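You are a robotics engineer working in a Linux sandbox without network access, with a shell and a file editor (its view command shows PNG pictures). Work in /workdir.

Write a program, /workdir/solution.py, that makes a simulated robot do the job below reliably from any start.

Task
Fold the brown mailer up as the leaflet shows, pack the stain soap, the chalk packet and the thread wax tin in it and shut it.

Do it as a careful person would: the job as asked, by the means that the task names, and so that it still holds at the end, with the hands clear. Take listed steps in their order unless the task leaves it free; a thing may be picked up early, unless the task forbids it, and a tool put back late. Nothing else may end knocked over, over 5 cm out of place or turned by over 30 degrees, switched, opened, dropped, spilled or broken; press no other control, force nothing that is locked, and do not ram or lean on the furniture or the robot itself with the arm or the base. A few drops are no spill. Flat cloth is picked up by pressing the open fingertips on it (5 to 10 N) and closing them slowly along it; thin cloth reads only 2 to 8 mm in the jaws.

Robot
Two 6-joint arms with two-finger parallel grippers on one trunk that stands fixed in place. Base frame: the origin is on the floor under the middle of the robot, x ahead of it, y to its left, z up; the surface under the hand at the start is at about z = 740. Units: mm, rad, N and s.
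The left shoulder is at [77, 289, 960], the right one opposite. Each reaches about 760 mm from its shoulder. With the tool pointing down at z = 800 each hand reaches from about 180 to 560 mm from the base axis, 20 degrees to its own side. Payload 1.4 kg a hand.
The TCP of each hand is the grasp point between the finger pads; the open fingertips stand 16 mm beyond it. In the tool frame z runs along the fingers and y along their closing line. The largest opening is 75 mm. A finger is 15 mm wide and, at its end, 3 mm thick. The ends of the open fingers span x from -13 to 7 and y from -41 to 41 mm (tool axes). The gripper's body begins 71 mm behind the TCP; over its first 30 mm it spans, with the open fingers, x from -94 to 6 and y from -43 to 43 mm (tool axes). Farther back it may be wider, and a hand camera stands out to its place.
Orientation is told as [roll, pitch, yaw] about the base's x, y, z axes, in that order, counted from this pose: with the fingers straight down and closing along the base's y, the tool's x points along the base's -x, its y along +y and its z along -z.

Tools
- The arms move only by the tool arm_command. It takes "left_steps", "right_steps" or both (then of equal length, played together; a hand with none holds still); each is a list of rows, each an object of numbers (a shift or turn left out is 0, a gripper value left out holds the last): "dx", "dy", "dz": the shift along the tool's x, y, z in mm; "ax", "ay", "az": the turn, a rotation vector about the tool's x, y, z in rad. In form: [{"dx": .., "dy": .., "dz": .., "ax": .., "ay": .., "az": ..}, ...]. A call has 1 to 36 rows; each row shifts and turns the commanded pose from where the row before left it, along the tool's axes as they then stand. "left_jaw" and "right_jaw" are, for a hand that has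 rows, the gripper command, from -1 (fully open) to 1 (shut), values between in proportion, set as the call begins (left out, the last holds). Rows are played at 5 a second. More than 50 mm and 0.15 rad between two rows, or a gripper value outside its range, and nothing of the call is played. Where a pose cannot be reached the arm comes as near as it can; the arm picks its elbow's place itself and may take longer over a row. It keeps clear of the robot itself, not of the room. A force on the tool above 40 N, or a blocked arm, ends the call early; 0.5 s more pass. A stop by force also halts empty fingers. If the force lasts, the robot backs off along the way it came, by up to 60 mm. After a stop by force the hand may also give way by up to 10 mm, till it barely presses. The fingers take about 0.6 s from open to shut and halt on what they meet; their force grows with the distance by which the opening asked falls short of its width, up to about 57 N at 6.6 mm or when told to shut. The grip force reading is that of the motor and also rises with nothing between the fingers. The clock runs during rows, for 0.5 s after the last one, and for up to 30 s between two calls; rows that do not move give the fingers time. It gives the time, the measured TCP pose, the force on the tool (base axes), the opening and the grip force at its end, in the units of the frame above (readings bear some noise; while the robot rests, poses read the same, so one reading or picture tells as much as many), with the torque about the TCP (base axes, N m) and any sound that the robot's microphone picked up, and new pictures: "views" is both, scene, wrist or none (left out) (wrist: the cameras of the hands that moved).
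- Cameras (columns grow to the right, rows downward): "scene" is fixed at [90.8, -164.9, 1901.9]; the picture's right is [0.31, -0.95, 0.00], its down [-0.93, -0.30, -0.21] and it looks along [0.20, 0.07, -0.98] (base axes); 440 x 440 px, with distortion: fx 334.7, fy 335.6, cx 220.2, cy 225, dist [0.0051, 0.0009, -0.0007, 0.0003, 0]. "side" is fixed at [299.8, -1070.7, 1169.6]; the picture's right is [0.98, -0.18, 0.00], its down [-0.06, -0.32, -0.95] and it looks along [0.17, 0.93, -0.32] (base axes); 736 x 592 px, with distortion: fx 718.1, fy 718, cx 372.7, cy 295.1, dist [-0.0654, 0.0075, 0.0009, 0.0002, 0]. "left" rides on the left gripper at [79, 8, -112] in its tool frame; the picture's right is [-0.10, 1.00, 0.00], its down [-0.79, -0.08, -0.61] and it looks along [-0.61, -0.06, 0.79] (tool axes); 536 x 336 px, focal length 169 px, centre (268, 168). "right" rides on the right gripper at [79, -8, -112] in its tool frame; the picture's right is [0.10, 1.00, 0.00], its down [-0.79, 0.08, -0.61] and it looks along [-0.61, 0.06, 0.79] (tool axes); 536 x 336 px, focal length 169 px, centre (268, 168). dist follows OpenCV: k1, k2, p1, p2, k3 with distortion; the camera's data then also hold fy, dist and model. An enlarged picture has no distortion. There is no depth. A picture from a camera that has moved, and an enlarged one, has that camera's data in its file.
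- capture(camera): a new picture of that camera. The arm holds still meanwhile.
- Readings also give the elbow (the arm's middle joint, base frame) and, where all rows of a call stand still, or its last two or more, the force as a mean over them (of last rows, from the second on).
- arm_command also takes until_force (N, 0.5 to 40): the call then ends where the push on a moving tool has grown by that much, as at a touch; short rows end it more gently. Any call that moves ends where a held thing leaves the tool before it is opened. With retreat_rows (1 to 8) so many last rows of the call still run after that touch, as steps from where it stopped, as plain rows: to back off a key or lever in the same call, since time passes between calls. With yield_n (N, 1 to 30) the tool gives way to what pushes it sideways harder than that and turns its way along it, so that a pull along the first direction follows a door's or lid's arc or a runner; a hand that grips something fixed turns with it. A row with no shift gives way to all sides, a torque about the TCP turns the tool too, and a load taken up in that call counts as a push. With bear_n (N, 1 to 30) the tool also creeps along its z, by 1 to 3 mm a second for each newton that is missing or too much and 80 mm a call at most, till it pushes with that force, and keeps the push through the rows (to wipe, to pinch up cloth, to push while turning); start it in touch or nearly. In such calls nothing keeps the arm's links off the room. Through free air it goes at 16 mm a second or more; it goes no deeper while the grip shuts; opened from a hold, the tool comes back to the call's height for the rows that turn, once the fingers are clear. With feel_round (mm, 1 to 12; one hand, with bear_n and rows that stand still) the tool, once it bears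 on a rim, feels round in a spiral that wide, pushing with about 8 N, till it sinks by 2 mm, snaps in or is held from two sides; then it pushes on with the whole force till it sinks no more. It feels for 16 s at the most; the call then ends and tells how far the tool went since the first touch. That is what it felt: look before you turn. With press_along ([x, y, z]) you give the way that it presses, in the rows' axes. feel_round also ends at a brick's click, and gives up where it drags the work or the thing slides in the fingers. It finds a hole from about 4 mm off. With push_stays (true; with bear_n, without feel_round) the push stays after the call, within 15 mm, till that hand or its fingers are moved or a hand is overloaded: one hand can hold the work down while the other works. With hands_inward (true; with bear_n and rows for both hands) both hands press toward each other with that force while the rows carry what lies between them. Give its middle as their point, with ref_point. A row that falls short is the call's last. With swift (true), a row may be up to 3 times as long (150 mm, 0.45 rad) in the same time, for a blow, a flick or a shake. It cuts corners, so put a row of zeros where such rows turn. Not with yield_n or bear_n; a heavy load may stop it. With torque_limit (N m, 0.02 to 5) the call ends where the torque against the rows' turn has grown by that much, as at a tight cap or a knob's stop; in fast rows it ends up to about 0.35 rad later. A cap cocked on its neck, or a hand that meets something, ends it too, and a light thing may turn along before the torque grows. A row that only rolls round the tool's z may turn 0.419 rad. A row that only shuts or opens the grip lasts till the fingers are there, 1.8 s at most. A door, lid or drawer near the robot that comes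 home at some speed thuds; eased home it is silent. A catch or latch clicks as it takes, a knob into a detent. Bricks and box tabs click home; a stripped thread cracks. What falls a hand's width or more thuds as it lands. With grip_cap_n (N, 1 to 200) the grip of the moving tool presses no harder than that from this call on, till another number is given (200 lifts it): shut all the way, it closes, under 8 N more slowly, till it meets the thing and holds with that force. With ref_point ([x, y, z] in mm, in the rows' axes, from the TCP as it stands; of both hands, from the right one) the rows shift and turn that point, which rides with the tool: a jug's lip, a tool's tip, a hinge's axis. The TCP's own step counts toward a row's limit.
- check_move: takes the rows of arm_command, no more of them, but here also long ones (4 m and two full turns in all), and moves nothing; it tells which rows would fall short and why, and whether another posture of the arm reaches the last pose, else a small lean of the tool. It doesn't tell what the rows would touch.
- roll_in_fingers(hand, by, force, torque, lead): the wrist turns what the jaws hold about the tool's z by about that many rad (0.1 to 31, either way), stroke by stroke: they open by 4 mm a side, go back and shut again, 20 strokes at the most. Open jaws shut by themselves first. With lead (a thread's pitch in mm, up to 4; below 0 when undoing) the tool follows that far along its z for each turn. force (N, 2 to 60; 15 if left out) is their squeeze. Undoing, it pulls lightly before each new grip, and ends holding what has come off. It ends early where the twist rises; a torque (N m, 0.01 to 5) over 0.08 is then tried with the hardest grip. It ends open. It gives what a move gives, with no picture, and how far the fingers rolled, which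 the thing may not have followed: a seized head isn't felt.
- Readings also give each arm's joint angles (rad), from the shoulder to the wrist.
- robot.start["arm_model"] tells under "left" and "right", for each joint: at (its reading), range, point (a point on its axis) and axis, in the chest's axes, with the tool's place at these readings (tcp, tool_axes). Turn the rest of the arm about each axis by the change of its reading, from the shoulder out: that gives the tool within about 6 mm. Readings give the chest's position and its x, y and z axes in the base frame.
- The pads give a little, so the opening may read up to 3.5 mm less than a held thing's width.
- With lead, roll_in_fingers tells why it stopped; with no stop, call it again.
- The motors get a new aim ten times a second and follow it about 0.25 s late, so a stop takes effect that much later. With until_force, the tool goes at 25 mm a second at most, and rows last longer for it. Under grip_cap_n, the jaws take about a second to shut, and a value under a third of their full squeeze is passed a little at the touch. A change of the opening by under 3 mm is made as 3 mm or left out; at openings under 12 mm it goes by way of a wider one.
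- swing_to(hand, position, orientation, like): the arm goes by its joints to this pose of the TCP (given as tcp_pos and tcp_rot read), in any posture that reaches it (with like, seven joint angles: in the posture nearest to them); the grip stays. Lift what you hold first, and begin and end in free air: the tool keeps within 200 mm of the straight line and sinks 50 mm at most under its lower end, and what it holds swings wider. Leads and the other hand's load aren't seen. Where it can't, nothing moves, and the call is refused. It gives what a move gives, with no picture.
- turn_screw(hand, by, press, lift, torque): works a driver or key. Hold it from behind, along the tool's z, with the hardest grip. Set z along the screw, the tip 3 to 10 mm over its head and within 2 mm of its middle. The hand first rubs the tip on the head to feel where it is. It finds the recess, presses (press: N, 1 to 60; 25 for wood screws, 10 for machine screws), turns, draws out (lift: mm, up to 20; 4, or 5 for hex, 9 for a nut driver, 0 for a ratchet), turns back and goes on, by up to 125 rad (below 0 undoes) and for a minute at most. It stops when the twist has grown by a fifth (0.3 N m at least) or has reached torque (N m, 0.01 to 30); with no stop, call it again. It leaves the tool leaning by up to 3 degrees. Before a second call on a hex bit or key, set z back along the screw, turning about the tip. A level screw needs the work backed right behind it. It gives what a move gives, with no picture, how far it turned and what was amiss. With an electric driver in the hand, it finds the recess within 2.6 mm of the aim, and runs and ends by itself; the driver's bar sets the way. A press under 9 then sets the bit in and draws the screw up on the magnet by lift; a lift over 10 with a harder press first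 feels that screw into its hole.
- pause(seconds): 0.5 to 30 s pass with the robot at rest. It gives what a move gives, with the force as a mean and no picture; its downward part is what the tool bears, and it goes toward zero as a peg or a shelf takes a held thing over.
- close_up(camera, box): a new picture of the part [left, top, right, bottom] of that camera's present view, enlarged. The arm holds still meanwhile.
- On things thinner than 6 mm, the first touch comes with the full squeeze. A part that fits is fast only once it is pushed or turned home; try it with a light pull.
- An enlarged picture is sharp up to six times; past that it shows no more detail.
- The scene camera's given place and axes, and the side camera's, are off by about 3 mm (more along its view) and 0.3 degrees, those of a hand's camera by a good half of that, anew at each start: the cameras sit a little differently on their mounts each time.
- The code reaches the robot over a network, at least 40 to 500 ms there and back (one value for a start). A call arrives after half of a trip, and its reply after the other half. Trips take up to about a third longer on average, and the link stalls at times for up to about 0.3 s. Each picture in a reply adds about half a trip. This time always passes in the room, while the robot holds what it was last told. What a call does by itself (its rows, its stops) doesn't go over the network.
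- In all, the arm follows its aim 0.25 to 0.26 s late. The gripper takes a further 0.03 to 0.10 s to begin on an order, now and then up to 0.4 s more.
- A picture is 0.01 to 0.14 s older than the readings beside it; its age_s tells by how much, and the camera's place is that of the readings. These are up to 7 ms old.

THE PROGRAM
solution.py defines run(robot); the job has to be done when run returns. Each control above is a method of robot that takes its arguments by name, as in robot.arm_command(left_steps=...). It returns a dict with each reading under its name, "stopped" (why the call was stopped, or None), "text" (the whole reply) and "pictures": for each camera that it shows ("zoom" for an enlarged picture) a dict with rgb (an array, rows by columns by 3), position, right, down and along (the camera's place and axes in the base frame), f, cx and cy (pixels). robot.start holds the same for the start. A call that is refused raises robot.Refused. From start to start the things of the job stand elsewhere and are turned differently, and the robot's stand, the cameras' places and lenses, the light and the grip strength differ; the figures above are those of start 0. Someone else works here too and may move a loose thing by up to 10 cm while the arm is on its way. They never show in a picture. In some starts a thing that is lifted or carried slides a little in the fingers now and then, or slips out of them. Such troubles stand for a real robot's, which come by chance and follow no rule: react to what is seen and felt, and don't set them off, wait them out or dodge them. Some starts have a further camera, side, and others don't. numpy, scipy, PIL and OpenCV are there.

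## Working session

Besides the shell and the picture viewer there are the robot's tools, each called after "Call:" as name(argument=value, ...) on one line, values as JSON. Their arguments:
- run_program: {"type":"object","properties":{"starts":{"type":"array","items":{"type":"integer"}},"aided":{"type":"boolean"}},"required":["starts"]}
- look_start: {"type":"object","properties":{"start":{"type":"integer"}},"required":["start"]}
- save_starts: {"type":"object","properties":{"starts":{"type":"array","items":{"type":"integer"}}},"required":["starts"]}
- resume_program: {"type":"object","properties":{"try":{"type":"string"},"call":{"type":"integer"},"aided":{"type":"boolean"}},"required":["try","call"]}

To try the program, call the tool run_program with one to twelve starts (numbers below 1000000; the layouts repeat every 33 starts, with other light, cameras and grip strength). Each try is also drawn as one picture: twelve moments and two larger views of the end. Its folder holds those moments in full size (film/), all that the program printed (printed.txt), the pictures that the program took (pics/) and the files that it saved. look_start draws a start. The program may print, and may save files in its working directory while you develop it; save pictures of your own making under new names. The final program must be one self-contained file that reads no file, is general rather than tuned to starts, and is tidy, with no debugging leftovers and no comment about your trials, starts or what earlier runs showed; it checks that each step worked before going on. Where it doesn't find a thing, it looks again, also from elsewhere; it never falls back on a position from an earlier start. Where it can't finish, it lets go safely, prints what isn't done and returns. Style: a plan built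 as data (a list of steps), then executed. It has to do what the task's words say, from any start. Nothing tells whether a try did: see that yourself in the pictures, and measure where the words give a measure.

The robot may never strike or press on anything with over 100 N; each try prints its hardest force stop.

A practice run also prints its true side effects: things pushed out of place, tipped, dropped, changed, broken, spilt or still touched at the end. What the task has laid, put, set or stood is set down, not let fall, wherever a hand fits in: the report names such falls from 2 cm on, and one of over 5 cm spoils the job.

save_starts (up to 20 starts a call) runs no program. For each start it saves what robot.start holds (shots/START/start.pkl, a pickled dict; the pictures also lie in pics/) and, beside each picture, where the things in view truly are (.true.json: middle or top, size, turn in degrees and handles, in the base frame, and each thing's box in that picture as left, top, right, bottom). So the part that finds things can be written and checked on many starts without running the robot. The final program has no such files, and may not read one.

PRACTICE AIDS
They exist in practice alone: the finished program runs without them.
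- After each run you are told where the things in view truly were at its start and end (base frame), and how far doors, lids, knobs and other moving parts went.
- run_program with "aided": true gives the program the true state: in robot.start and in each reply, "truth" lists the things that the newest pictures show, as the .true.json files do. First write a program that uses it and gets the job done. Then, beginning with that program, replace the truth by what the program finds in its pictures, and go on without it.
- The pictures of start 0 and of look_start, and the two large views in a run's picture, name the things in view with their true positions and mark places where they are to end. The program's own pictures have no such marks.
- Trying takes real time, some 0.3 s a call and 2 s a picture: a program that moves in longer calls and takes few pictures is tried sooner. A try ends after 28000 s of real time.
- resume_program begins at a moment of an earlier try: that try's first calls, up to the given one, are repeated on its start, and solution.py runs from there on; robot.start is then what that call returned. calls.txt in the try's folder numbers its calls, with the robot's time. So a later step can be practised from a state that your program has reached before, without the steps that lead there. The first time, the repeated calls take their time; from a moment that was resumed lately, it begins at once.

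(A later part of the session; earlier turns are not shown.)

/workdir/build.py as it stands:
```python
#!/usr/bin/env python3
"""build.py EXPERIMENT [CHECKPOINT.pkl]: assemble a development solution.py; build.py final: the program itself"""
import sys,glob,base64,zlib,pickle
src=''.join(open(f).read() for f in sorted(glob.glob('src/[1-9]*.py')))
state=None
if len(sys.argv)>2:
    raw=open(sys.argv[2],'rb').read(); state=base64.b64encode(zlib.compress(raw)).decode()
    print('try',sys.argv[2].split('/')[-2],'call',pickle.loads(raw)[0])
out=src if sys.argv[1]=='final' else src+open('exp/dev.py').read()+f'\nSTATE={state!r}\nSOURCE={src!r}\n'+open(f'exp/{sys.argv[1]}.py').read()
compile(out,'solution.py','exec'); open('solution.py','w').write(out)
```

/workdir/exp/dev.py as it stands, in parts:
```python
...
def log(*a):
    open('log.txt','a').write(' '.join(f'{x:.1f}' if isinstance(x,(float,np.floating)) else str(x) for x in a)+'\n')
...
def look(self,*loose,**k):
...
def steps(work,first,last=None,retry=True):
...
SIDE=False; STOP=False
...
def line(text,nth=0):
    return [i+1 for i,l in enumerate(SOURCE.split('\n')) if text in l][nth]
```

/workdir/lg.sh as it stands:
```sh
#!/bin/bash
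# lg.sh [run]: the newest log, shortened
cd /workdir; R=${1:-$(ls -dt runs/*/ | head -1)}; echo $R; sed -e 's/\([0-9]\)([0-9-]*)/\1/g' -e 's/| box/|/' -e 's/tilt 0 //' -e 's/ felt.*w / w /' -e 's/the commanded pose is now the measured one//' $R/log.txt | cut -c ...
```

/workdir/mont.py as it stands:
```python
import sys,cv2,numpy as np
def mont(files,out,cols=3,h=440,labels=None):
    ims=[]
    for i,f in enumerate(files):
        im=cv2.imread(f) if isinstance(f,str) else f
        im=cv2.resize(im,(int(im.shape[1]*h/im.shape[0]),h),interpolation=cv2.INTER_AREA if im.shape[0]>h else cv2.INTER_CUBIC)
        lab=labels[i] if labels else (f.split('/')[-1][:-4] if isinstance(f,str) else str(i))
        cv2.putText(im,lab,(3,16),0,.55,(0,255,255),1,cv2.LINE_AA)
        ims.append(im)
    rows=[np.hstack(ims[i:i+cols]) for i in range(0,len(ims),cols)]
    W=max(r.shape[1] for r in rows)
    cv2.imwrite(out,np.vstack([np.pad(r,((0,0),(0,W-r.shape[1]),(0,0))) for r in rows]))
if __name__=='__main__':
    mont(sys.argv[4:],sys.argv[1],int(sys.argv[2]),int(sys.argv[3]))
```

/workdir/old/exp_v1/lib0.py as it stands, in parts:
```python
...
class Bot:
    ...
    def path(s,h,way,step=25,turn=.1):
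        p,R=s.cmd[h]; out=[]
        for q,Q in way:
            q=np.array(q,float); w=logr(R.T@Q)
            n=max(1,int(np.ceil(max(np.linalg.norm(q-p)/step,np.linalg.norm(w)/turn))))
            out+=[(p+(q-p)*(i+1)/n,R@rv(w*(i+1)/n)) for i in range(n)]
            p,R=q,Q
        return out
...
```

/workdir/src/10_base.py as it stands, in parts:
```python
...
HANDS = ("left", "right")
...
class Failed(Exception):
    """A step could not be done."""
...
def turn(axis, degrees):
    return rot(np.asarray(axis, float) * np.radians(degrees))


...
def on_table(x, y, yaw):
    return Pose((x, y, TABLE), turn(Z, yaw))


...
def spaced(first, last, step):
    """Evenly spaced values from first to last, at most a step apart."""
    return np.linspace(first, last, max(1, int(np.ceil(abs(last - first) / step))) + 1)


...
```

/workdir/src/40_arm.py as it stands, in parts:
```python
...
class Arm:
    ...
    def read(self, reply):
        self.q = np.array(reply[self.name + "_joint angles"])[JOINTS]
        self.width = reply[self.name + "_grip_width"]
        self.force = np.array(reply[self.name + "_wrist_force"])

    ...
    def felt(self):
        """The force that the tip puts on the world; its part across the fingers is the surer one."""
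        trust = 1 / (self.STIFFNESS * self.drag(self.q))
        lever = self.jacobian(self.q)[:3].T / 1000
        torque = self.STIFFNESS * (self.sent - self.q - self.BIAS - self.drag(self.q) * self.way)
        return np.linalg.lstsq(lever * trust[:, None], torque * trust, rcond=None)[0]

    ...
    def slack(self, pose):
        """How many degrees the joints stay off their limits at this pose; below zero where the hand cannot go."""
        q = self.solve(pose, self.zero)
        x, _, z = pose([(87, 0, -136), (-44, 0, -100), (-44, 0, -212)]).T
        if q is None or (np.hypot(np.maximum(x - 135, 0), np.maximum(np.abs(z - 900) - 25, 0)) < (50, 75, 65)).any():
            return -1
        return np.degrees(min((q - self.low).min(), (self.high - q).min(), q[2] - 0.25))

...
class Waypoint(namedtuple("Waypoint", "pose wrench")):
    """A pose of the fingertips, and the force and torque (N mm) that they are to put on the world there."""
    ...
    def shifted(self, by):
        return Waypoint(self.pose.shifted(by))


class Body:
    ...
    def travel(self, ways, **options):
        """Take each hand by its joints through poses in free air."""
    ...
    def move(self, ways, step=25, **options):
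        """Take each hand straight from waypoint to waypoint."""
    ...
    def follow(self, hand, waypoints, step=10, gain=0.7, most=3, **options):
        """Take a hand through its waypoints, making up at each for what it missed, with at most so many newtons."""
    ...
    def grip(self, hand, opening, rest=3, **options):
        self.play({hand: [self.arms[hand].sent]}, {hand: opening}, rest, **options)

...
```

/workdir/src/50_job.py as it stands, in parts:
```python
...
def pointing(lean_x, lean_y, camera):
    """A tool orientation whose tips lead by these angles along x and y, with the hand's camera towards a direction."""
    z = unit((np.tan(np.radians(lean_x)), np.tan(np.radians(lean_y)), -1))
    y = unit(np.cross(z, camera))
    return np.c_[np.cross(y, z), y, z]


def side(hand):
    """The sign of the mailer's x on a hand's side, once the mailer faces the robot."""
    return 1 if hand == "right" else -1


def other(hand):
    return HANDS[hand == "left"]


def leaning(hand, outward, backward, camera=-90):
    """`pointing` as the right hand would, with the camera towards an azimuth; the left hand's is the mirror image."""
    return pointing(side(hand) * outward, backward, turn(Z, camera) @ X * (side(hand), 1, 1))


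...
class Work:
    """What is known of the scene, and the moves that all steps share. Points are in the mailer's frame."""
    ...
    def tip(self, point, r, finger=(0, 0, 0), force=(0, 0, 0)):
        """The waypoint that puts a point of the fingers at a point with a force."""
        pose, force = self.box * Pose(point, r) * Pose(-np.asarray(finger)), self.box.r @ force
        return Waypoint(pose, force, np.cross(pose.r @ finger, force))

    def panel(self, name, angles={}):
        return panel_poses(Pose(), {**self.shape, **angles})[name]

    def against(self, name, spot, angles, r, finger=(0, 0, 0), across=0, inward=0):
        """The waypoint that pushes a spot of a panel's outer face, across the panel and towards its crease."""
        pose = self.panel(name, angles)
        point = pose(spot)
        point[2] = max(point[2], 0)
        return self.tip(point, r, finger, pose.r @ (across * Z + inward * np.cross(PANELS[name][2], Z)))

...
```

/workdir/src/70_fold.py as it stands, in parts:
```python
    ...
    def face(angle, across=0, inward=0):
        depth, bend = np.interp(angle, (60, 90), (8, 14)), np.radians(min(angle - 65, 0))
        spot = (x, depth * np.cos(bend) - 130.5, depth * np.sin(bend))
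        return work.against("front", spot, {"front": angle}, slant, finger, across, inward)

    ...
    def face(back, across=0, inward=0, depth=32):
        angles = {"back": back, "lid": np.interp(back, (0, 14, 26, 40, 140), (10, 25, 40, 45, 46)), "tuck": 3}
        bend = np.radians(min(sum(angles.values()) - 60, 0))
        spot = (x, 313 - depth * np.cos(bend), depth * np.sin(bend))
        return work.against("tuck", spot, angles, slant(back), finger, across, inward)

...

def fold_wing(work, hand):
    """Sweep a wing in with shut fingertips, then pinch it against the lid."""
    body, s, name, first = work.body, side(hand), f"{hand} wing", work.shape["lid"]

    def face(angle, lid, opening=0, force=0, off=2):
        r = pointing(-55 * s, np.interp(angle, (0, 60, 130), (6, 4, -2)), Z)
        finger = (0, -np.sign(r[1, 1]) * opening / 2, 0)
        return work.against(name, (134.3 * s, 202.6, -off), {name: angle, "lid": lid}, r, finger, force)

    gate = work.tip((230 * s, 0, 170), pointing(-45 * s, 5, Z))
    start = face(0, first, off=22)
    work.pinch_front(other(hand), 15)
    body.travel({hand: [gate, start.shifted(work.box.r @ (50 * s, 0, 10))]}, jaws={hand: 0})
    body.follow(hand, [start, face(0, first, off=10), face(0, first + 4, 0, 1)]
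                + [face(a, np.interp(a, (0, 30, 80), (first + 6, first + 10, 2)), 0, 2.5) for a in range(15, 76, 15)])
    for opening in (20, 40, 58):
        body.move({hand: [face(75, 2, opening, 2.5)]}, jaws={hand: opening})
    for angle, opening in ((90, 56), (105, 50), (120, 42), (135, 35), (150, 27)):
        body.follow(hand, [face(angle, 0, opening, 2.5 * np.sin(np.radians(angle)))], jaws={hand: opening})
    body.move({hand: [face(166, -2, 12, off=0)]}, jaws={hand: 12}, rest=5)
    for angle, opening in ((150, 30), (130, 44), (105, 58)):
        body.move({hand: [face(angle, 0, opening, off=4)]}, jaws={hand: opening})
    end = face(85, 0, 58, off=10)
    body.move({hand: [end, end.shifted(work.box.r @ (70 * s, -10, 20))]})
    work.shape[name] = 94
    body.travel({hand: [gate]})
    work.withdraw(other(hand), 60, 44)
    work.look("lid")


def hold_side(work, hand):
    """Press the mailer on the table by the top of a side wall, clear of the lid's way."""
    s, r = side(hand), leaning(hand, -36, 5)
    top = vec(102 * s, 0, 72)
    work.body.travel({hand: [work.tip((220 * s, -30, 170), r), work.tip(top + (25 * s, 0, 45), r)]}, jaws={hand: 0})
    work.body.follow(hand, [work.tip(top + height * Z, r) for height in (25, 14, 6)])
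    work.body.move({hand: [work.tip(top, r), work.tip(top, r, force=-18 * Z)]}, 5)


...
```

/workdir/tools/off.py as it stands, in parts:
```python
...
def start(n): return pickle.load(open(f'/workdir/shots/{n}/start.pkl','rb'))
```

Call:
resume_program(try="072_start14", call=383, aided=true)

```text
start 14: the program ran to its end; ended at 1211 s after 222 calls; force stops 0; side effects: none; picture: runs/073_start14/film.png
truly, at the start (base frame, mm): brown mailer middle [464.0, -52.0, 741.0], turned 4.0 degrees; stain soap middle [251.0, 278.0, 749.0], turned -108.0 degrees; brown mailer inside top [464.0, -48.0, 743.0], turned 4.0 degrees; chalk packet middle [346.0, 364.0, 748.0], turned -63.0 degrees; thread wax tin middle [315.0, -324.0, 748.0], turned 17.0 degrees; brown mailer left lid wing middle [334.0, 131.0, 741.0], turned to 0.0 degrees (shut 90.0, open 0.0); brown mailer left front ear middle [343.0, -154.0, 741.0], turned to -0.0 degrees (shut 90.0, open 0.0); brown mailer left back ear middle [331.0, 35.0, 741.0], turned to 0.0 degrees (shut 90.0, open 0.0); brown mailer left wall top middle [288.0, -63.0, 741.0], turned to 0.0 degrees (shut 90.0, open 0.0); brown mailer left outer wall middle [326.0, -60.0, 741.0], turned to 0.0 degrees (shut 90.0, open 0.0); brown mailer left inner wall middle [251.0, -65.0, 741.0], turned to 0.0 degrees (shut 90.0, open 0.0); brown mailer lid middle [452.0, 138.0, 741.0], turned to -0.0 degrees (shut 90.0, open 0.0); brown mailer tuck flap middle [446.0, 229.0, 741.0], turned to -0.0 degrees (shut 90.0, open 0.0); brown mailer back wall middle [458.0, 44.0, 741.0], turned to -0.0 degrees (shut 90.0, open 0.0); brown mailer front wall middle [470.0, -147.0, 741.0], turned to 0.0 degrees (shut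 90.0, open 0.0); brown mailer right lid wing middle [570.0, 146.0, 741.0], turned to 0.0 degrees (shut 90.0, open 0.0)
truly, at the end (base frame, mm): brown mailer middle [463.0, -14.0, 741.0], turned -89.0 degrees; stain soap middle [448.0, 46.0, 752.0], turned -180.0 degrees; brown mailer inside top [467.0, -14.0, 743.0], turned -89.0 degrees; chalk packet middle [429.0, -14.0, 751.0], turned -91.0 degrees; thread wax tin middle [490.0, -67.0, 751.0], turned 99.0 degrees; brown mailer right lid wing middle [497.0, -105.0, 870.0], turned to 90.2 degrees (shut 90.0, open 0.0); brown mailer left lid wing middle [507.0, 101.0, 870.0], turned to 31.1 degrees (shut 90.0, open 0.0); brown mailer right wall top middle [465.0, -114.0, 811.0], turned to 88.7 degrees (shut 90.0, open 0.0); brown mailer tuck flap middle [505.0, -13.0, 958.0], turned to 25.5 degrees (shut 90.0, open 0.0); brown mailer left wall top middle [462.0, 87.0, 811.0], turned to 86.2 degrees (shut 90.0, open 0.0); brown mailer right front ear middle [430.0, -114.0, 775.0], turned to 89.5 degrees (shut 90.0, open 0.0); brown mailer left front ear middle [428.0, 86.0, 775.0], turned to 89.5 degrees (shut 90.0, open 0.0); brown mailer right outer wall middle [465.0, -117.0, 776.0], turned to 89.6 degrees (shut 90.0, open 0.0); brown mailer right inner wall middle [465.0, -110.0, 777.0], turned to 90.7 degrees (shut 90.0, open 0.0); brown mailer left outer wall middle [462.0, 90.0, 776.0], turned to 89.6 degrees (shut 90.0, open 0.0); brown mailer left inner wall middle [462.0, 83.0, 777.0], turned to 93.2 degrees (shut 90.0, open 0.0)
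truly, parts that move: brown mailer left lid wing turns from 90 (shut) to 0 (open) degrees: 0 at the start, 0 to 62.4 on the way, 31.1 at the end; brown mailer left front ear turns from 90 (shut) to 0 (open) degrees: -0 at the start, -0 to 90 on the way, 89.5 at the end; brown mailer left back ear turns from 90 (shut) to 0 (open) degrees: 0 at the start, 0 to 90 on the way, 89.6 at the end; brown mailer left wall top turns from 90 (shut) to 0 (open) degrees: 0 at the start, 0 to 98.5 on the way, 86.2 at the end; brown mailer left outer wall turns from 90 (shut) to 0 (open) degrees: 0 at the start, -0.5 to 90.3 on the way, 89.6 at the end; brown mailer left inner wall turns from 90 (shut) to 0 (open) degrees: 0 at the start, -0.5 to 110 on the way, 93.2 at the end; brown mailer lid turns from 90 (shut) to 0 (open) degrees: -0 at the start, -9.9 to 21.6 on the way, 1.1 at the end; brown mailer tuck flap turns from 90 (shut) to 0 (open) degrees: -0 at the start, -8.7 to 55.8 on the way, 25.5 at the end
Trouble at 'pack the thread wax tin': the thread wax tin is not between the fingers.
```

```bash
cd /workdir; ./lg.sh
```

```text
runs/073_start14/
    [385] left stain soap: 405 464 25 true 410 466 749 y-154 t0
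[410] pack_soap: front=90 Lfe=90 Rfe=90 Louter=90 Ltop=86 Linner=93 Router=90 Rtop=90 Rinner=90 tuck=-1 | 384 -3 -92 err -3.4 -0.4 -0.0 soap(-54 3 12 y-89 t0)
    [412] left chalk packet: 344 364 117 true 346 364 748 y-63 t0
[437] pack_packet: front=90 Lfe=90 Rfe=90 Louter=90 Ltop=86 Linner=93 Router=90 Rtop=90 Rinner=90 tuck=-1 | 384 -3 -92 err -3.4 -0.5 -0.0 soap(-58 4 12 y-93 t0) packet(2 -21 11 y1 t0)
    [439] right thread wax tin: 310 -320 45 true 315 -324 748 y17 t0
[445] TROUBLE in pack_tin : <run_path>.Failed: the thread wax tin is not between the fingers @ ['pack:1213', 'pick:1123', 'check_held:1130']
     l tip [-249.4 -107.1  303.5] miss [0.4 2.3 3.5] read [-1.6  0.5  2.8] w 75.1
     r tip [319.6 -58.    6.3] miss [ 0.8  1.  -0.7] read [-0.8  0.8 -2. ] w 0.0
[447] trouble: front=89 back=89 Lfe=90 Rfe=90 Rbe=90 Ltop=86 Router=90 Rtop=90 Rinner=90 | 384 -3 -92 err -3.4 -0.5 -0.0 soap(-58 4 12 y-93 t0) packet(2 -21 11 y1 t0)
[451] pack_tin: front=90 Lfe=90 Rfe=90 Louter=90 Ltop=86 Linner=93 Router=90 Rtop=90 Rinner=90 tuck=-1 | 384 -3 -92 err -3.4 -0.5 -0.0 soap(-58 4 12 y-93 t0) packet(2 -21 11 y1 t0)
    [452] scene thread wax tin: None true 288 -373 748 y24 t0
    [453] left thread wax tin: None true 288 -373 748 y24 t0
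    [454] right thread wax tin: None true 288 -373 748 y24 t0
    [456] scene thread wax tin: 285 -372 90 true 288 -373 748 y24 t0
    [459] right thread wax tin: 283 -369 90 true 288 -373 748 y24 t0
[484] pack_tin: front=90 Lfe=90 Rfe=90 Louter=90 Ltop=86 Linner=93 Router=90 Rtop=89 Rinner=90 tuck=-1 | 384 -3 -92 err -3.1 -0.1 0.1 soap(-59 4 12 y-93 t0) packet(1 -21 11 y1 t0) tin(54 27 
[521] fold_wing_r: front=90 Lfe=90 Rfe=90 Louter=90 Ltop=86 Linner=93 Router=90 Rtop=89 Rinner=90 Rwing=91 tuck=-1 | 384 -1 -91 err -3.4 -0.7 0.4 soap(-58 4 12 y-93 t0) packet(2 -21 11 y1 t0
[558] fold_wing_l: front=90 Lfe=90 Rfe=90 Louter=90 Ltop=86 Linner=93 Router=90 Rtop=89 Rinner=90 Lwing=32 Rwing=90 tuck=-1 | 379 4 -89 err -3.4 -0.3 -0.4 soap(-59 3 12 y-93 t0) packet(1 -22
[605] shut_lid_r: front=90 Lfe=90 Rfe=90 Louter=90 Ltop=86 Linner=93 Router=90 Rtop=89 Rinner=91 Lwing=31 Rwing=90 tuck=26 | 463 -14 -89 err -87.4 17.7 -0.4 soap(-60 -14 12 y-91 t0) packet(-
END calls 605
```

```bash
cd /workdir; ls runs/073_start14/ runs/073_start14/film; python3 mont.py v/a.png 2 300 $(ls runs/073_start14/s*.jpg | tail -8)
```

```text
runs/073_start14/:
calls.txt
ck_end.pkl
ck_fold_wing_l.pkl
ck_fold_wing_r.pkl
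ck_pack_packet.pkl
ck_pack_soap.pkl
ck_pack_tin.pkl
ck_shut_lid_r.pkl
film
film.png
log.txt
look_0385.pkl
look_0410.pkl
look_0412.pkl
look_0437.pkl
look_0439.pkl
look_0451.pkl
look_0453.pkl
look_0454.pkl
look_0459.pkl
look_0484.pkl
look_0521.pkl
look_0558.pkl
look_0605.pkl
pics
printed.txt
s000_pack_soap.jpg
s001_pack_soap.jpg
s002_pack_packet.jpg
s003_pack_packet.jpg
s004_trouble.jpg
s005_trouble.jpg
s006_pack_tin.jpg
s007_pack_tin.jpg
s008_pack_tin.jpg
s009_pack_tin.jpg
s010_fold_wing_r.jpg
s011_fold_wing_r.jpg
s012_fold_wing_l.jpg
s013_fold_wing_l.jpg
s014_shut_lid_r.jpg
s015_shut_lid_r.jpg
solution.py

runs/073_start14/film:
00_641s.png
01_676s.png
02_751s.png
03_790s.png
04_832s.png
05_878s.png
06_948s.png
07_954s.png
08_1004s.png
09_1058s.png
10_1174s.png
11_1211s.png
```

View /workdir/v/a.png

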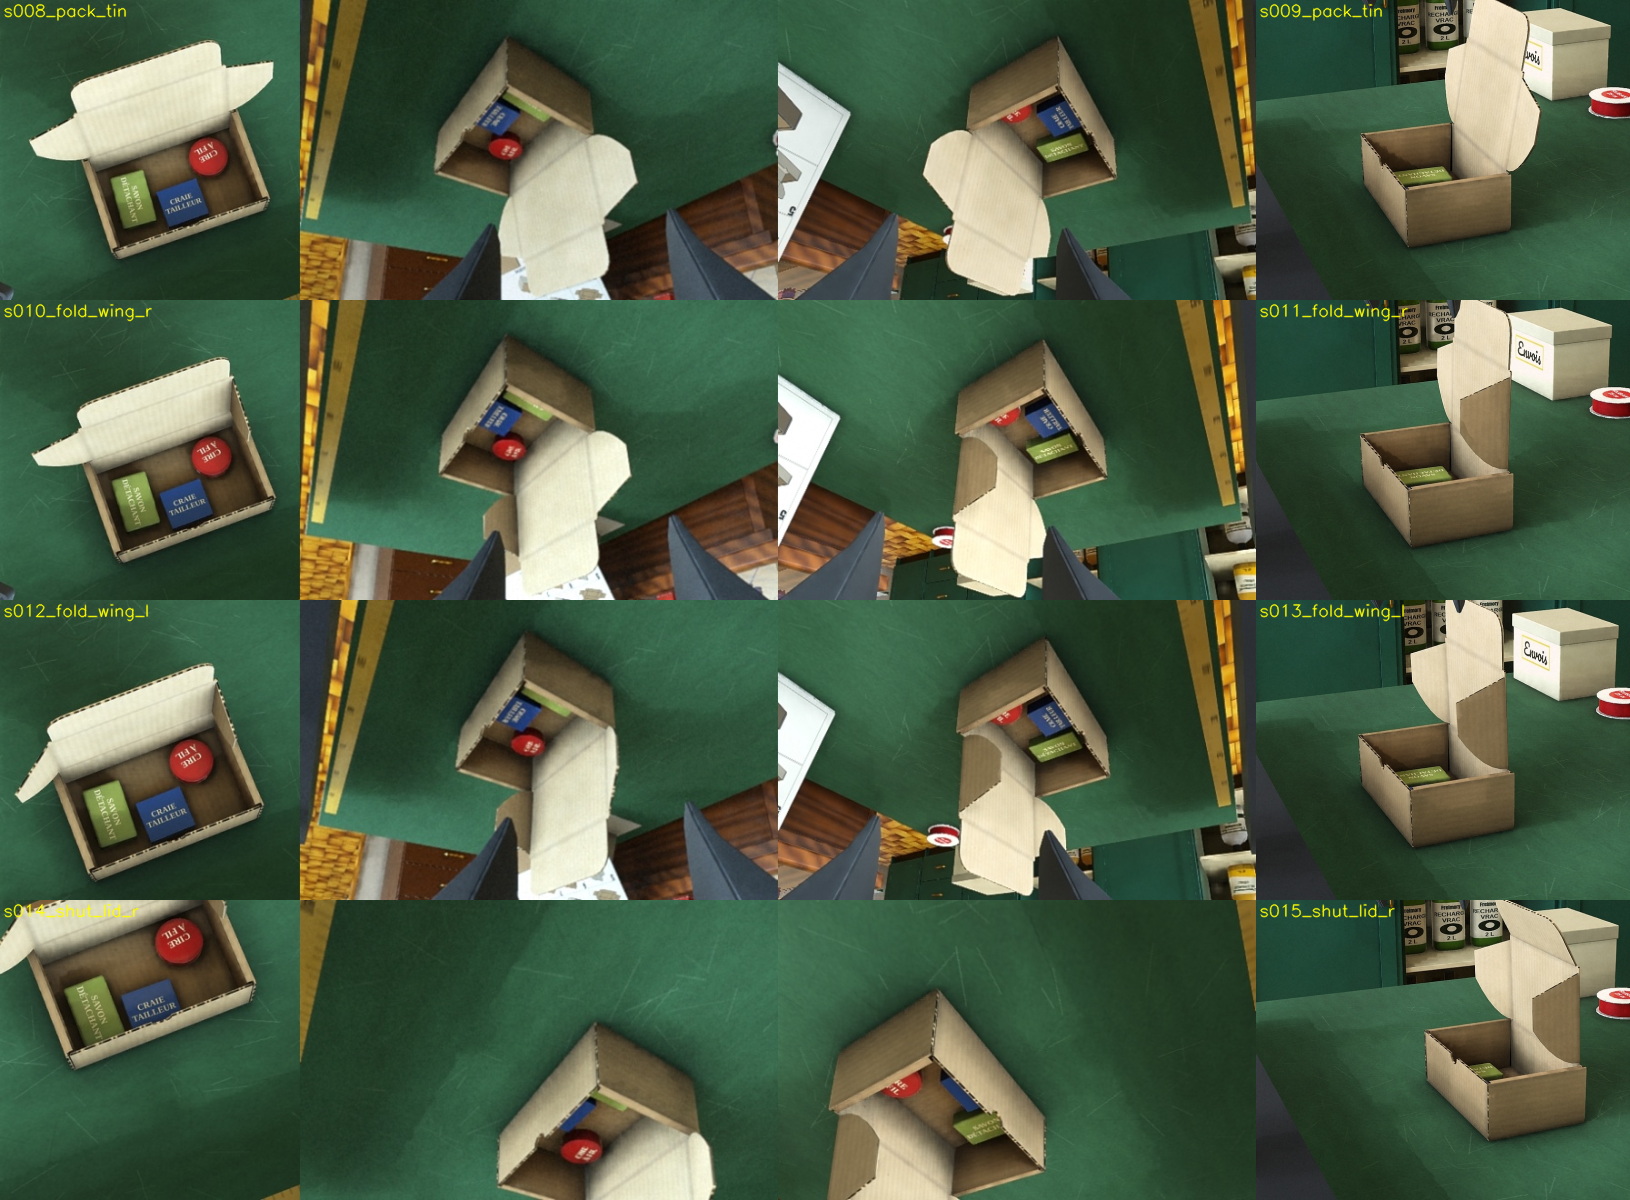

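```bash
cd /workdir; cat > exp/t1.py <<'EOF'
FEED=True; STOP=True; SIDE=False
def TRACE(f,l,n):
    if f=='fold_wing' and l<=line('body.move({hand: [face(166, -2, 12'): return 2
def experiment(work,nxt):
    log(work.shape['lid'])
    steps(work,nxt,nxt)
EOF
python3 build.py t1 runs/073_start14/ck_fold_wing_l.pkl
```

```text
try 073_start14 call 521
```

Call:
resume_program(try="073_start14", call=521, aided=true)

```text
start 14: the program ran to its end; ended at 1142 s after 54 calls; force stops 0; side effects: none; picture: runs/074_start14/film.png
truly, at the start (base frame, mm): brown mailer middle [464.0, -52.0, 741.0], turned 4.0 degrees; stain soap middle [251.0, 278.0, 749.0], turned -108.0 degrees; brown mailer inside top [464.0, -48.0, 743.0], turned 4.0 degrees; chalk packet middle [346.0, 364.0, 748.0], turned -63.0 degrees; thread wax tin middle [315.0, -324.0, 748.0], turned 17.0 degrees; brown mailer left lid wing middle [334.0, 131.0, 741.0], turned to 0.0 degrees (shut 90.0, open 0.0); brown mailer left front ear middle [343.0, -154.0, 741.0], turned to -0.0 degrees (shut 90.0, open 0.0); brown mailer left back ear middle [331.0, 35.0, 741.0], turned to 0.0 degrees (shut 90.0, open 0.0); brown mailer left wall top middle [288.0, -63.0, 741.0], turned to 0.0 degrees (shut 90.0, open 0.0); brown mailer left outer wall middle [326.0, -60.0, 741.0], turned to 0.0 degrees (shut 90.0, open 0.0); brown mailer left inner wall middle [251.0, -65.0, 741.0], turned to 0.0 degrees (shut 90.0, open 0.0); brown mailer lid middle [452.0, 138.0, 741.0], turned to -0.0 degrees (shut 90.0, open 0.0); brown mailer tuck flap middle [446.0, 229.0, 741.0], turned to -0.0 degrees (shut 90.0, open 0.0); brown mailer back wall middle [458.0, 44.0, 741.0], turned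 to -0.0 degrees (shut 90.0, open 0.0); brown mailer front wall middle [470.0, -147.0, 741.0], turned to 0.0 degrees (shut 90.0, open 0.0); brown mailer right lid wing middle [570.0, 146.0, 741.0], turned to 0.0 degrees (shut 90.0, open 0.0)
truly, at the end (base frame, mm): brown mailer middle [377.0, 4.0, 741.0], turned -89.0 degrees; stain soap middle [380.0, 62.0, 752.0], turned 178.0 degrees; brown mailer inside top [381.0, 4.0, 743.0], turned -89.0 degrees; chalk packet middle [356.0, 2.0, 751.0], turned -88.0 degrees; thread wax tin middle [405.0, -50.0, 751.0], turned 102.0 degrees; brown mailer left lid wing middle [424.0, 120.0, 870.0], turned to 22.5 degrees (shut 90.0, open 0.0); brown mailer right lid wing middle [411.0, -88.0, 870.0], turned to 90.1 degrees (shut 90.0, open 0.0); brown mailer left wall top middle [376.0, 104.0, 811.0], turned to 86.2 degrees (shut 90.0, open 0.0); brown mailer right wall top middle [379.0, -97.0, 811.0], turned to 88.9 degrees (shut 90.0, open 0.0); brown mailer tuck flap middle [432.0, 4.0, 961.0], turned to -1.2 degrees (shut 90.0, open 0.0); brown mailer left outer wall middle [376.0, 107.0, 776.0], turned to 89.6 degrees (shut 90.0, open 0.0); brown mailer left inner wall middle [376.0, 100.0, 777.0], turned to 93.2 degrees (shut 90.0, open 0.0); brown mailer right front ear middle [345.0, -97.0, 775.0], turned to 89.5 degrees (shut 90.0, open 0.0); brown mailer right outer wall middle [379.0, -100.0, 776.0], turned to 89.6 degrees (shut 90.0, open 0.0); brown mailer right inner wall middle [379.0, -93.0, 777.0], turned to 90.5 degrees (shut 90.0, open 0.0); brown mailer left back ear middle [409.0, 104.0, 774.0], turned to 89.6 degrees (shut 90.0, open 0.0)
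truly, parts that move: brown mailer left lid wing turns from 90 (shut) to 0 (open) degrees: 0 at the start, 0 to 47.6 on the way, 22.5 at the end; brown mailer left front ear turns from 90 (shut) to 0 (open) degrees: -0 at the start, -0 to 89.5 on the way, 89.5 at the end; brown mailer left back ear turns from 90 (shut) to 0 (open) degrees: 0 at the start, 0 to 89.6 on the way, 89.6 at the end; brown mailer left wall top turns from 90 (shut) to 0 (open) degrees: 0 at the start, 0 to 86.3 on the way, 86.2 at the end; brown mailer left outer wall turns from 90 (shut) to 0 (open) degrees: 0 at the start, 0 to 89.6 on the way, 89.6 at the end; brown mailer left inner wall turns from 90 (shut) to 0 (open) degrees: 0 at the start, 0 to 93.2 on the way, 93.2 at the end; brown mailer lid turns from 90 (shut) to 0 (open) degrees: -0 at the start, -9 to 12 on the way, 1.7 at the end; brown mailer tuck flap turns from 90 (shut) to 0 (open) degrees: -0 at the start, -8.9 to -0 on the way, -1.2 at the end
```

```bash
cd /workdir; cat > lg.sh <<'EOF'
#!/bin/bash
# lg.sh [run]: the newest log, shortened
cd /workdir; R=${1:-$(ls -dt runs/*/ | head -1)}; echo $R; sed -E -e 's/\| box/|/' -e 's/tilt 0 //' -e 's/ felt.*w / w /' -e 's/the commanded pose is now the measured one//' -e 's/ [LR][fb]e=(89|9[01])( |\([0-9]*\) )/ /g;s/ [LR][fb]e=(89|9[01]) / /g' -e 's/ [LR](outer|top|inner)=(8[6-9]|9[0-4])(\([0-9]*\))?//g' -e '/stopped in row [0-9]* \(.* hand\): the held thing left the tool; .\]/{/heard/!d}' ${NOITEM:+-e 's/ soap\(.*//'} $R/log.txt | cut -c1-${W:-190} | tail -${N:-100}
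EOF
NOITEM=1 ./lg.sh; python3 mont.py v/a.png 6 260 $(ls $(ls -dt runs/*/ | head -1)/s*wing1*.jpg)
```

```text
runs/074_start14/
-6
    528 fold_wing:1483 l tip [-191.3   91.1  140.4] miss [-7.  -3.7 -8.8] read [-1.5  4.2 -0.6] w 0.0
[529] fold_wing1483: front=89 back=90 lid=-2(-6) Rwing=91 | 384 -1 -91 tilt 2 err -3.4 -0.7 0.4
    530 fold_wing:1484 l tip [-139.8   90.7  131.3] miss [-5.5 -4.1 -7.9] read [ 1.8 -5.8  1.7] w 0.0
[531] fold_wing1484: front=89 back=90 Rwing=91 | 384 -1 -91 tilt 2 err -3.4 -0.7 0.4
    532 fold_wing:1484 l tip [-138.    83.9  137.9] miss [-3.7  1.  -2.7] read [ 2.4 -5.2  0.7] w 0.0
[533] fold_wing1484: front=89 back=90 Rwing=91 | 384 -1 -91 tilt 2 err -3.4 -0.7 0.4
    534 fold_wing:1484 l tip [-135.3   65.5  140.3] miss [-1.  -4.5 -2. ] read [ 2.2 -3.9  2.2] w 0.0
[535] fold_wing1484: front=89 back=90 Rwing=91 | 384 -1 -91 tilt 2 err -3.4 -0.7 0.4
    536 fold_wing:1484 l tip [-134.9   52.4  140. ] miss [-1.1 -1.5 -2.5] read [ 3.4 -4.8  1.5] w 0.0
[537] fold_wing1484: front=89 back=90 Lwing=8(0) Rwing=91 | 384 -1 -91 tilt 2 err -3.4 -0.7 0.4
    538 fold_wing:1484 l tip [-130.7   38.7  140.9] miss [-0.3 -2.3 -0.6] read [ 3.1 -6.5  1.1] w 0.0
[539] fold_wing1484: front=90 back=91 Lwing=11(0) Rwing=91 | 384 -1 -91 tilt 3 err -3.4 -0.7 0.4
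    540 fold_wing:1484 l tip [-124.4   36.6  143.3] miss [0.  4.1 1.9] read [ 4.2 -5.9  2.7] w 0.0
[541] fold_wing1484: front=90 back=90 lid=10(-6) Lwing=12(0) Rwing=91 | 384 -1 -91 tilt 4 err -3.4 -0.7 0.4
    542 fold_wing:1484 l tip [-118.5   32.4  143.9] miss [-2.1  6.6  2.5] read [ 4.9 -6.9  1.2] w 0.0
[543] fold_wing1484: front=90 back=90 lid=10(-6) Lwing=19(0) Rwing=91 | 384 -1 -91 tilt 4 err -3.4 -0.7 0.4
    544 fold_wing:1484 l tip [-111.5   30.8  146.3] miss [-4.9  9.2  4.5] read [ 5.1 -6.3  1. ] w 0.0
[545] fold_wing1484: front=90 back=88 lid=10(-6) Lwing=23(0) Rwing=91 | 383 -1 -91 tilt 4 err -2.4 -0.7 0.4
    546 fold_wing:1487 l tip [-110.9   36.3  147.6] miss [-4.   4.5  5.7] read [ 4.   2.4 -1.3] w 19.6
[547] fold_wing1487: front=91(87) back=88 lid=10(-6) Lwing=32(0) Rwing=91 | 382 0 -90 tilt 4 err -1.4 -1.7 -0.6
    548 fold_wing:1487 l tip [-110.6   46.3  147.6] miss [-3.4  4.5  5.7] read [ 2.1  1.9 -1. ] w 39.4
[549] fold_wing1487: front=91(87) back=88 lid=10(-6) Lwing=34(0) Rwing=91 | 382 0 -90 tilt 4 err -1.4 -1.7 -0.6
    550 fold_wing:1487 l tip [-110.    52.6  147.5] miss [-2.5  1.8  5.6] read [ 3.7  2.2 -2.2] w 58.1
[551] fold_wing1487: front=91(87) back=88 lid=10(-6) Lwing=42(0) Rwing=91 | 381 0 -90 tilt 4 err -0.4 -1.7 -0.6
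    552 fold_wing:1489 l tip [-105.9   54.8  146.4] miss [-9.6  4.8  3. ] read [ 7.7  1.9 -1.4] w 55.1
[553] fold_wing1489: front=90 back=88 lid=10(-6) Lwing=48(0) Rwing=91 | 383 -2 -91 tilt 4 err -2.4 0.3 0.4
    554 fold_wing:1489 l tip [-98.4  62.  147.7] miss [-13.6  14.5   4.4] read [10.2 -0.1 -1.9] w 49.7
[555] fold_wing1489: front=90 back=90 lid=10(-6) Lwing=35(0) Rwing=91 | 384 -3 -92 tilt 4 err -3.4 1.3 1.4
    556 fold_wing:1489 l tip [-86.7  63.9 148. ] miss [-12.7  17.    4.8] read [ 7.3  0.3 -3. ] w 41.2
[557] fold_wing1489: front=90 back=90 lid=11(-6) Lwing=23(0) Rwing=90 tuck=-4(1) | 385 -4 -92 tilt 4 err -4.4 2.3 1.4
    558 fold_wing:1489 l tip [-77.6  62.4 145.8] miss [-12.9  13.1   2.6] read [ 7.4  0.3 -3.8] w 34.9
[559] fold_wing1489: front=90 back=88 lid=12(-6) Lwing=23(0) Rwing=90 tuck=-6(1) | 384 -4 -92 tilt 3 err -3.4 2.3 1.4
    560 fold_wing:1489 l tip [-69.9  60.9 142. ] miss [-12.5   7.5  -1. ] read [ 7.3  0.6 -3.3] w 26.6
[561] fold_wing1489: front=90 back=90 lid=12(-6) Lwing=22(0) Rwing=90 tuck=-4(1) | 384 -4 -92 tilt 3 err -3.4 2.3 1.4
    562 fold_wing:1490 l tip [-59.9  57.7 135.2] miss [-8.2 -3.2 -7.9] read [ 4.9  2.1 -2.1] w 11.3
[563] fold_wing1490: front=89 back=90 lid=12(-6) Lwing=22(0) Rwing=90 tuck=-2 | 384 -4 -92 tilt 2 err -3.4 2.3 1.4
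[575] fold_wing_l: front=90 back=92 lid=2(-6) Lwing=22(94) Rwing=90(94) tuck=-1 | 377 4 -89 err -2.5 -0.9 0.0
END calls 575
```

View /workdir/v/a.png

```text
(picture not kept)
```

```bash
cd /workdir; cat tools/off.py; cat > /tmp/s.py <<'EOF'
import sys; sys.path.insert(0,'tools')
from off import *
class R: pass
for n in (14,17,3):
    r=R(); r.start=start(n); w=Work(r); w.shape.update(back=90)
    for bx in (375,395,425):
        w.box=on_table(bx,0,-90); out=[]
        for lid in (0,6,12):
            for lean in (-15,-30):
                pose=w.panel('tuck',{'lid':lid,'tuck':0})
                out.append([round(min(w.arms[h].slack(w.tip(pose((0,250+hh,1.5)),pose.r@turn(X,-90)@leaning(h,lean,0,0)).pose) for h in HANDS)) for hh in (-10,85)])
        print(n,bx,out)
EOF
python3 /tmp/s.py
```

```text
import glob,pickle,sys
for _f in sorted(glob.glob('/workdir/src/[1-9]*.py')): exec(compile(open(_f).read(),_f,'exec'))
np.set_printoptions(precision=1,suppress=True,linewidth=200)
def log(*a): print(*a)
def start(n): return pickle.load(open(f'/workdir/shots/{n}/start.pkl','rb'))
14 375 [[11, -1], [30, -1], [24, -1], [41, 20], [35, 14], [51, 32]]
14 395 [[-1, -1], [27, -1], [20, -1], [38, 16], [32, 11], [49, 30]]
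14 425 [[-1, -1], [19, -1], [13, -1], [33, 7], [28, -1], [45, 26]]
17 375 [[11, -1], [30, -1], [24, -1], [41, 20], [35, 14], [51, 32]]
17 395 [[-1, -1], [26, -1], [20, -1], [38, 16], [32, 11], [49, 30]]
17 425 [[-1, -1], [18, -1], [12, -1], [33, 7], [28, -1], [45, 26]]
3 375 [[11, -1], [30, -1], [24, -1], [41, 20], [35, 14], [51, 32]]
3 395 [[-1, -1], [26, -1], [20, -1], [38, 16], [32, 11], [49, 30]]
3 425 [[-1, -1], [18, -1], [13, -1], [33, 7], [28, -1], [45, 26]]
```

```bash
cd /workdir; python3 - <<'EOF'
p='src/70_fold.py'; s=open(p).read()
a=s.index('def fold_wing'); b=s.index('def hold_side')
s=s[:a]+'''def hold_lid(work, hand, lid):
    """Pinch the lid across the tuck's crease, set it at an angle and press the mailer on the table by it."""
    pose = work.panel("lid", {"lid": lid})
    r = pose.r @ turn(X, -90) @ leaning(hand, -42, 0, 0)

    def at(back, force=0):
        return work.tip(pose((45 * side(hand), 240, 1.5)) - back * r[:, 2], r, force=-force * Z)

    away = at(100).shifted(work.box.r @ (60 * side(hand), -20, 0))
    work.body.travel({hand: [away, at(90)]}, jaws={hand: 75})
    work.body.follow(hand, [at(back) for back in (55, 25, 0)], 15)
    work.body.grip(hand, 0, rest=4)
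    if not 0.8 < work.arms[hand].width < 6:
        raise Failed("the lid is not between the fingers")
    work.body.move({hand: [at(0, 8)]})
    return {hand: [at(90), away]}


def fold_wing(work, hand):
    """Sweep a wing in with shut fingertips, then pinch it against the lid."""
    body, s, name, lid = work.body, side(hand), f"{hand} wing", 6

    def face(angle, opening=0, force=0, off=2):
        r = pointing(-55 * s, np.interp(angle, (0, 60, 130), (6, 4, -2)), Z)
        finger = (0, -np.sign(r[1, 1]) * opening / 2, 0)
        return work.against(name, (136 * s, 202.6, -off), {name: angle, "lid": lid}, r, finger, force)

    first, gate = work.shape[name], work.tip((230 * s, 0, 170), pointing(-45 * s, 5, Z))
    start = face(first, off=22)
    way_out = hold_lid(work, other(hand), lid)
    body.travel({hand: [gate, start.shifted(work.box.r @ (50 * s, 0, 10))]}, jaws={hand: 0})
    body.follow(hand, [start, face(first, off=10), face(first, 0, 1)] + [face(a, 0, 2.5) for a in spaced(first, 75, 15)[1:]])
    for opening in (20, 40, 58):
        body.move({hand: [face(75, opening, 2.5)]}, jaws={hand: opening})
    for angle, opening in ((90, 56), (105, 50), (120, 42), (135, 35), (150, 27)):
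        body.follow(hand, [face(angle, opening, 2.5 * np.sin(np.radians(angle)))], jaws={hand: opening})
    body.move({hand: [face(166, 12, off=0)]}, jaws={hand: 12}, rest=5)
    for angle, opening in ((150, 30), (130, 44), (105, 58)):
        body.move({hand: [face(angle, opening, off=4)]}, jaws={hand: opening})
    end = face(85, 58, off=10)
    body.move({hand: [end, end.shifted(work.box.r @ (70 * s, -10, 20))]})
    work.shape.update({name: 92, "lid": 2})
    body.travel({hand: [gate]})
    body.move({other(hand): [Waypoint(work.arms[other(hand)].goal)]})
    body.grip(other(hand), 60)
    body.move(way_out)
    work.look("lid")


'''+s[b:]
open(p,'w').write(s)
EOF
cat > exp/t1.py <<'EOF'
FEED=True; STOP=True; SIDE=True
K=[0]
def TRACE(f,l,n):
    K[0]+=1
    if f=='fold_wing' and l<=line('body.move({hand: [face(166, 12') and TAG[0]=='fold_wing_l' and K[0]%2: return 2
    if f=='hold_lid' and l==line('[at(0, 8)]'): return 4
    if f in('hold_side','fold_tuck') and K[0]%2: return 4
def experiment(work,nxt):
    steps(work,nxt)
EOF
python3 build.py t1 runs/073_start14/ck_fold_wing_r.pkl
```

```text
try 073_start14 call 484
```

Call:
resume_program(try="073_start14", call=484, aided=true)

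```text
start 14: the program ran to its end; ended at 1017 s after 7 calls; force stops 0; side effects: none; picture: runs/075_start14/film.png
truly, at the start (base frame, mm): brown mailer middle [464.0, -52.0, 741.0], turned 4.0 degrees; stain soap middle [251.0, 278.0, 749.0], turned -108.0 degrees; brown mailer inside top [464.0, -48.0, 743.0], turned 4.0 degrees; chalk packet middle [346.0, 364.0, 748.0], turned -63.0 degrees; thread wax tin middle [315.0, -324.0, 748.0], turned 17.0 degrees; brown mailer left lid wing middle [334.0, 131.0, 741.0], turned to 0.0 degrees (shut 90.0, open 0.0); brown mailer left front ear middle [343.0, -154.0, 741.0], turned to -0.0 degrees (shut 90.0, open 0.0); brown mailer left back ear middle [331.0, 35.0, 741.0], turned to 0.0 degrees (shut 90.0, open 0.0); brown mailer left wall top middle [288.0, -63.0, 741.0], turned to 0.0 degrees (shut 90.0, open 0.0); brown mailer left outer wall middle [326.0, -60.0, 741.0], turned to 0.0 degrees (shut 90.0, open 0.0); brown mailer left inner wall middle [251.0, -65.0, 741.0], turned to 0.0 degrees (shut 90.0, open 0.0); brown mailer lid middle [452.0, 138.0, 741.0], turned to -0.0 degrees (shut 90.0, open 0.0); brown mailer tuck flap middle [446.0, 229.0, 741.0], turned to -0.0 degrees (shut 90.0, open 0.0); brown mailer back wall middle [458.0, 44.0, 741.0], turned to -0.0 degrees (shut 90.0, open 0.0); brown mailer front wall middle [470.0, -147.0, 741.0], turned to 0.0 degrees (shut 90.0, open 0.0); brown mailer right lid wing middle [570.0, 146.0, 741.0], turned to 0.0 degrees (shut 90.0, open 0.0)
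truly, at the end (base frame, mm): brown mailer middle [381.0, -8.0, 741.0], turned -94.0 degrees; stain soap middle [390.0, 50.0, 752.0], turned 173.0 degrees; brown mailer inside top [385.0, -9.0, 743.0], turned -94.0 degrees; chalk packet middle [360.0, -8.0, 751.0], turned -93.0 degrees; thread wax tin middle [405.0, -65.0, 751.0], turned 96.0 degrees; brown mailer tuck flap middle [470.0, -15.0, 959.0], turned to -0.8 degrees (shut 90.0, open 0.0); brown mailer left lid wing middle [462.0, 104.0, 870.0], turned to 0.0 degrees (shut 90.0, open 0.0); brown mailer lid middle [453.0, -14.0, 870.0], turned to -10.3 degrees (shut 90.0, open 0.0); brown mailer left wall top middle [389.0, 92.0, 811.0], turned to 86.3 degrees (shut 90.0, open 0.0); brown mailer left back ear middle [422.0, 89.0, 775.0], turned to 89.5 degrees (shut 90.0, open 0.0); brown mailer back wall middle [443.0, -13.0, 776.0], turned to 90.1 degrees (shut 90.0, open 0.0); brown mailer left inner wall middle [388.0, 88.0, 777.0], turned to 93.1 degrees (shut 90.0, open 0.0); brown mailer left outer wall middle [389.0, 95.0, 776.0], turned to 89.6 degrees (shut 90.0, open 0.0); brown mailer right lid wing middle [445.0, -131.0, 870.0], turned to 0.0 degrees (shut 90.0, open 0.0); brown mailer front wall middle [320.0, -4.0, 776.0], turned to 89.3 degrees (shut 90.0, open 0.0); brown mailer right wall top middle [374.0, -108.0, 811.0], turned to 89.3 degrees (shut 90.0, open 0.0)
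truly, parts that move: brown mailer left lid wing turns from 90 (shut) to 0 (open) degrees: 0 at the start, 0 to 0 on the way, 0 at the end; brown mailer left front ear turns from 90 (shut) to 0 (open) degrees: -0 at the start, -0 to -0 on the way, -0 at the end; brown mailer left back ear turns from 90 (shut) to 0 (open) degrees: 0 at the start, 0 to 89.5 on the way, 89.5 at the end; brown mailer left wall top turns from 90 (shut) to 0 (open) degrees: 0 at the start, 0 to 86.3 on the way, 86.3 at the end; brown mailer left outer wall turns from 90 (shut) to 0 (open) degrees: 0 at the start, 0 to 89.6 on the way, 89.6 at the end; brown mailer left inner wall turns from 90 (shut) to 0 (open) degrees: 0 at the start, 0 to 93.1 on the way, 93.1 at the end; brown mailer lid turns from 90 (shut) to 0 (open) degrees: -0 at the start, -16.6 to -0 on the way, -10.3 at the end; brown mailer tuck flap turns from 90 (shut) to 0 (open) degrees: -0 at the start, -0.8 to -0 on the way, -0.8 at the end
Trouble at 'fold the right wing': the lid is not between the fingers.
```

```bash
cd /workdir; NOITEM=1 ./lg.sh
```

```text
runs/075_start14/
[489] TROUBLE in fold_wing_r : <run_path>.Failed: the lid is not between the fingers @ ['fold_wing:1500', 'hold_lid:1484']
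     l tip [-45.2  63.2 180. ] miss [-0.2 10.   0.4] read [ 0.8 -0.5 -2.1] w 0.0
     r tip [248.2 -91.2 303.9] miss [-2.   1.3  3.9] read [1.8 0.4 2.4] w 75.1
[491] trouble: front=89 back=90 lid=-10(-6) tuck=-1 | 381 -8 -94 err -0.1 4.9 2.1
```

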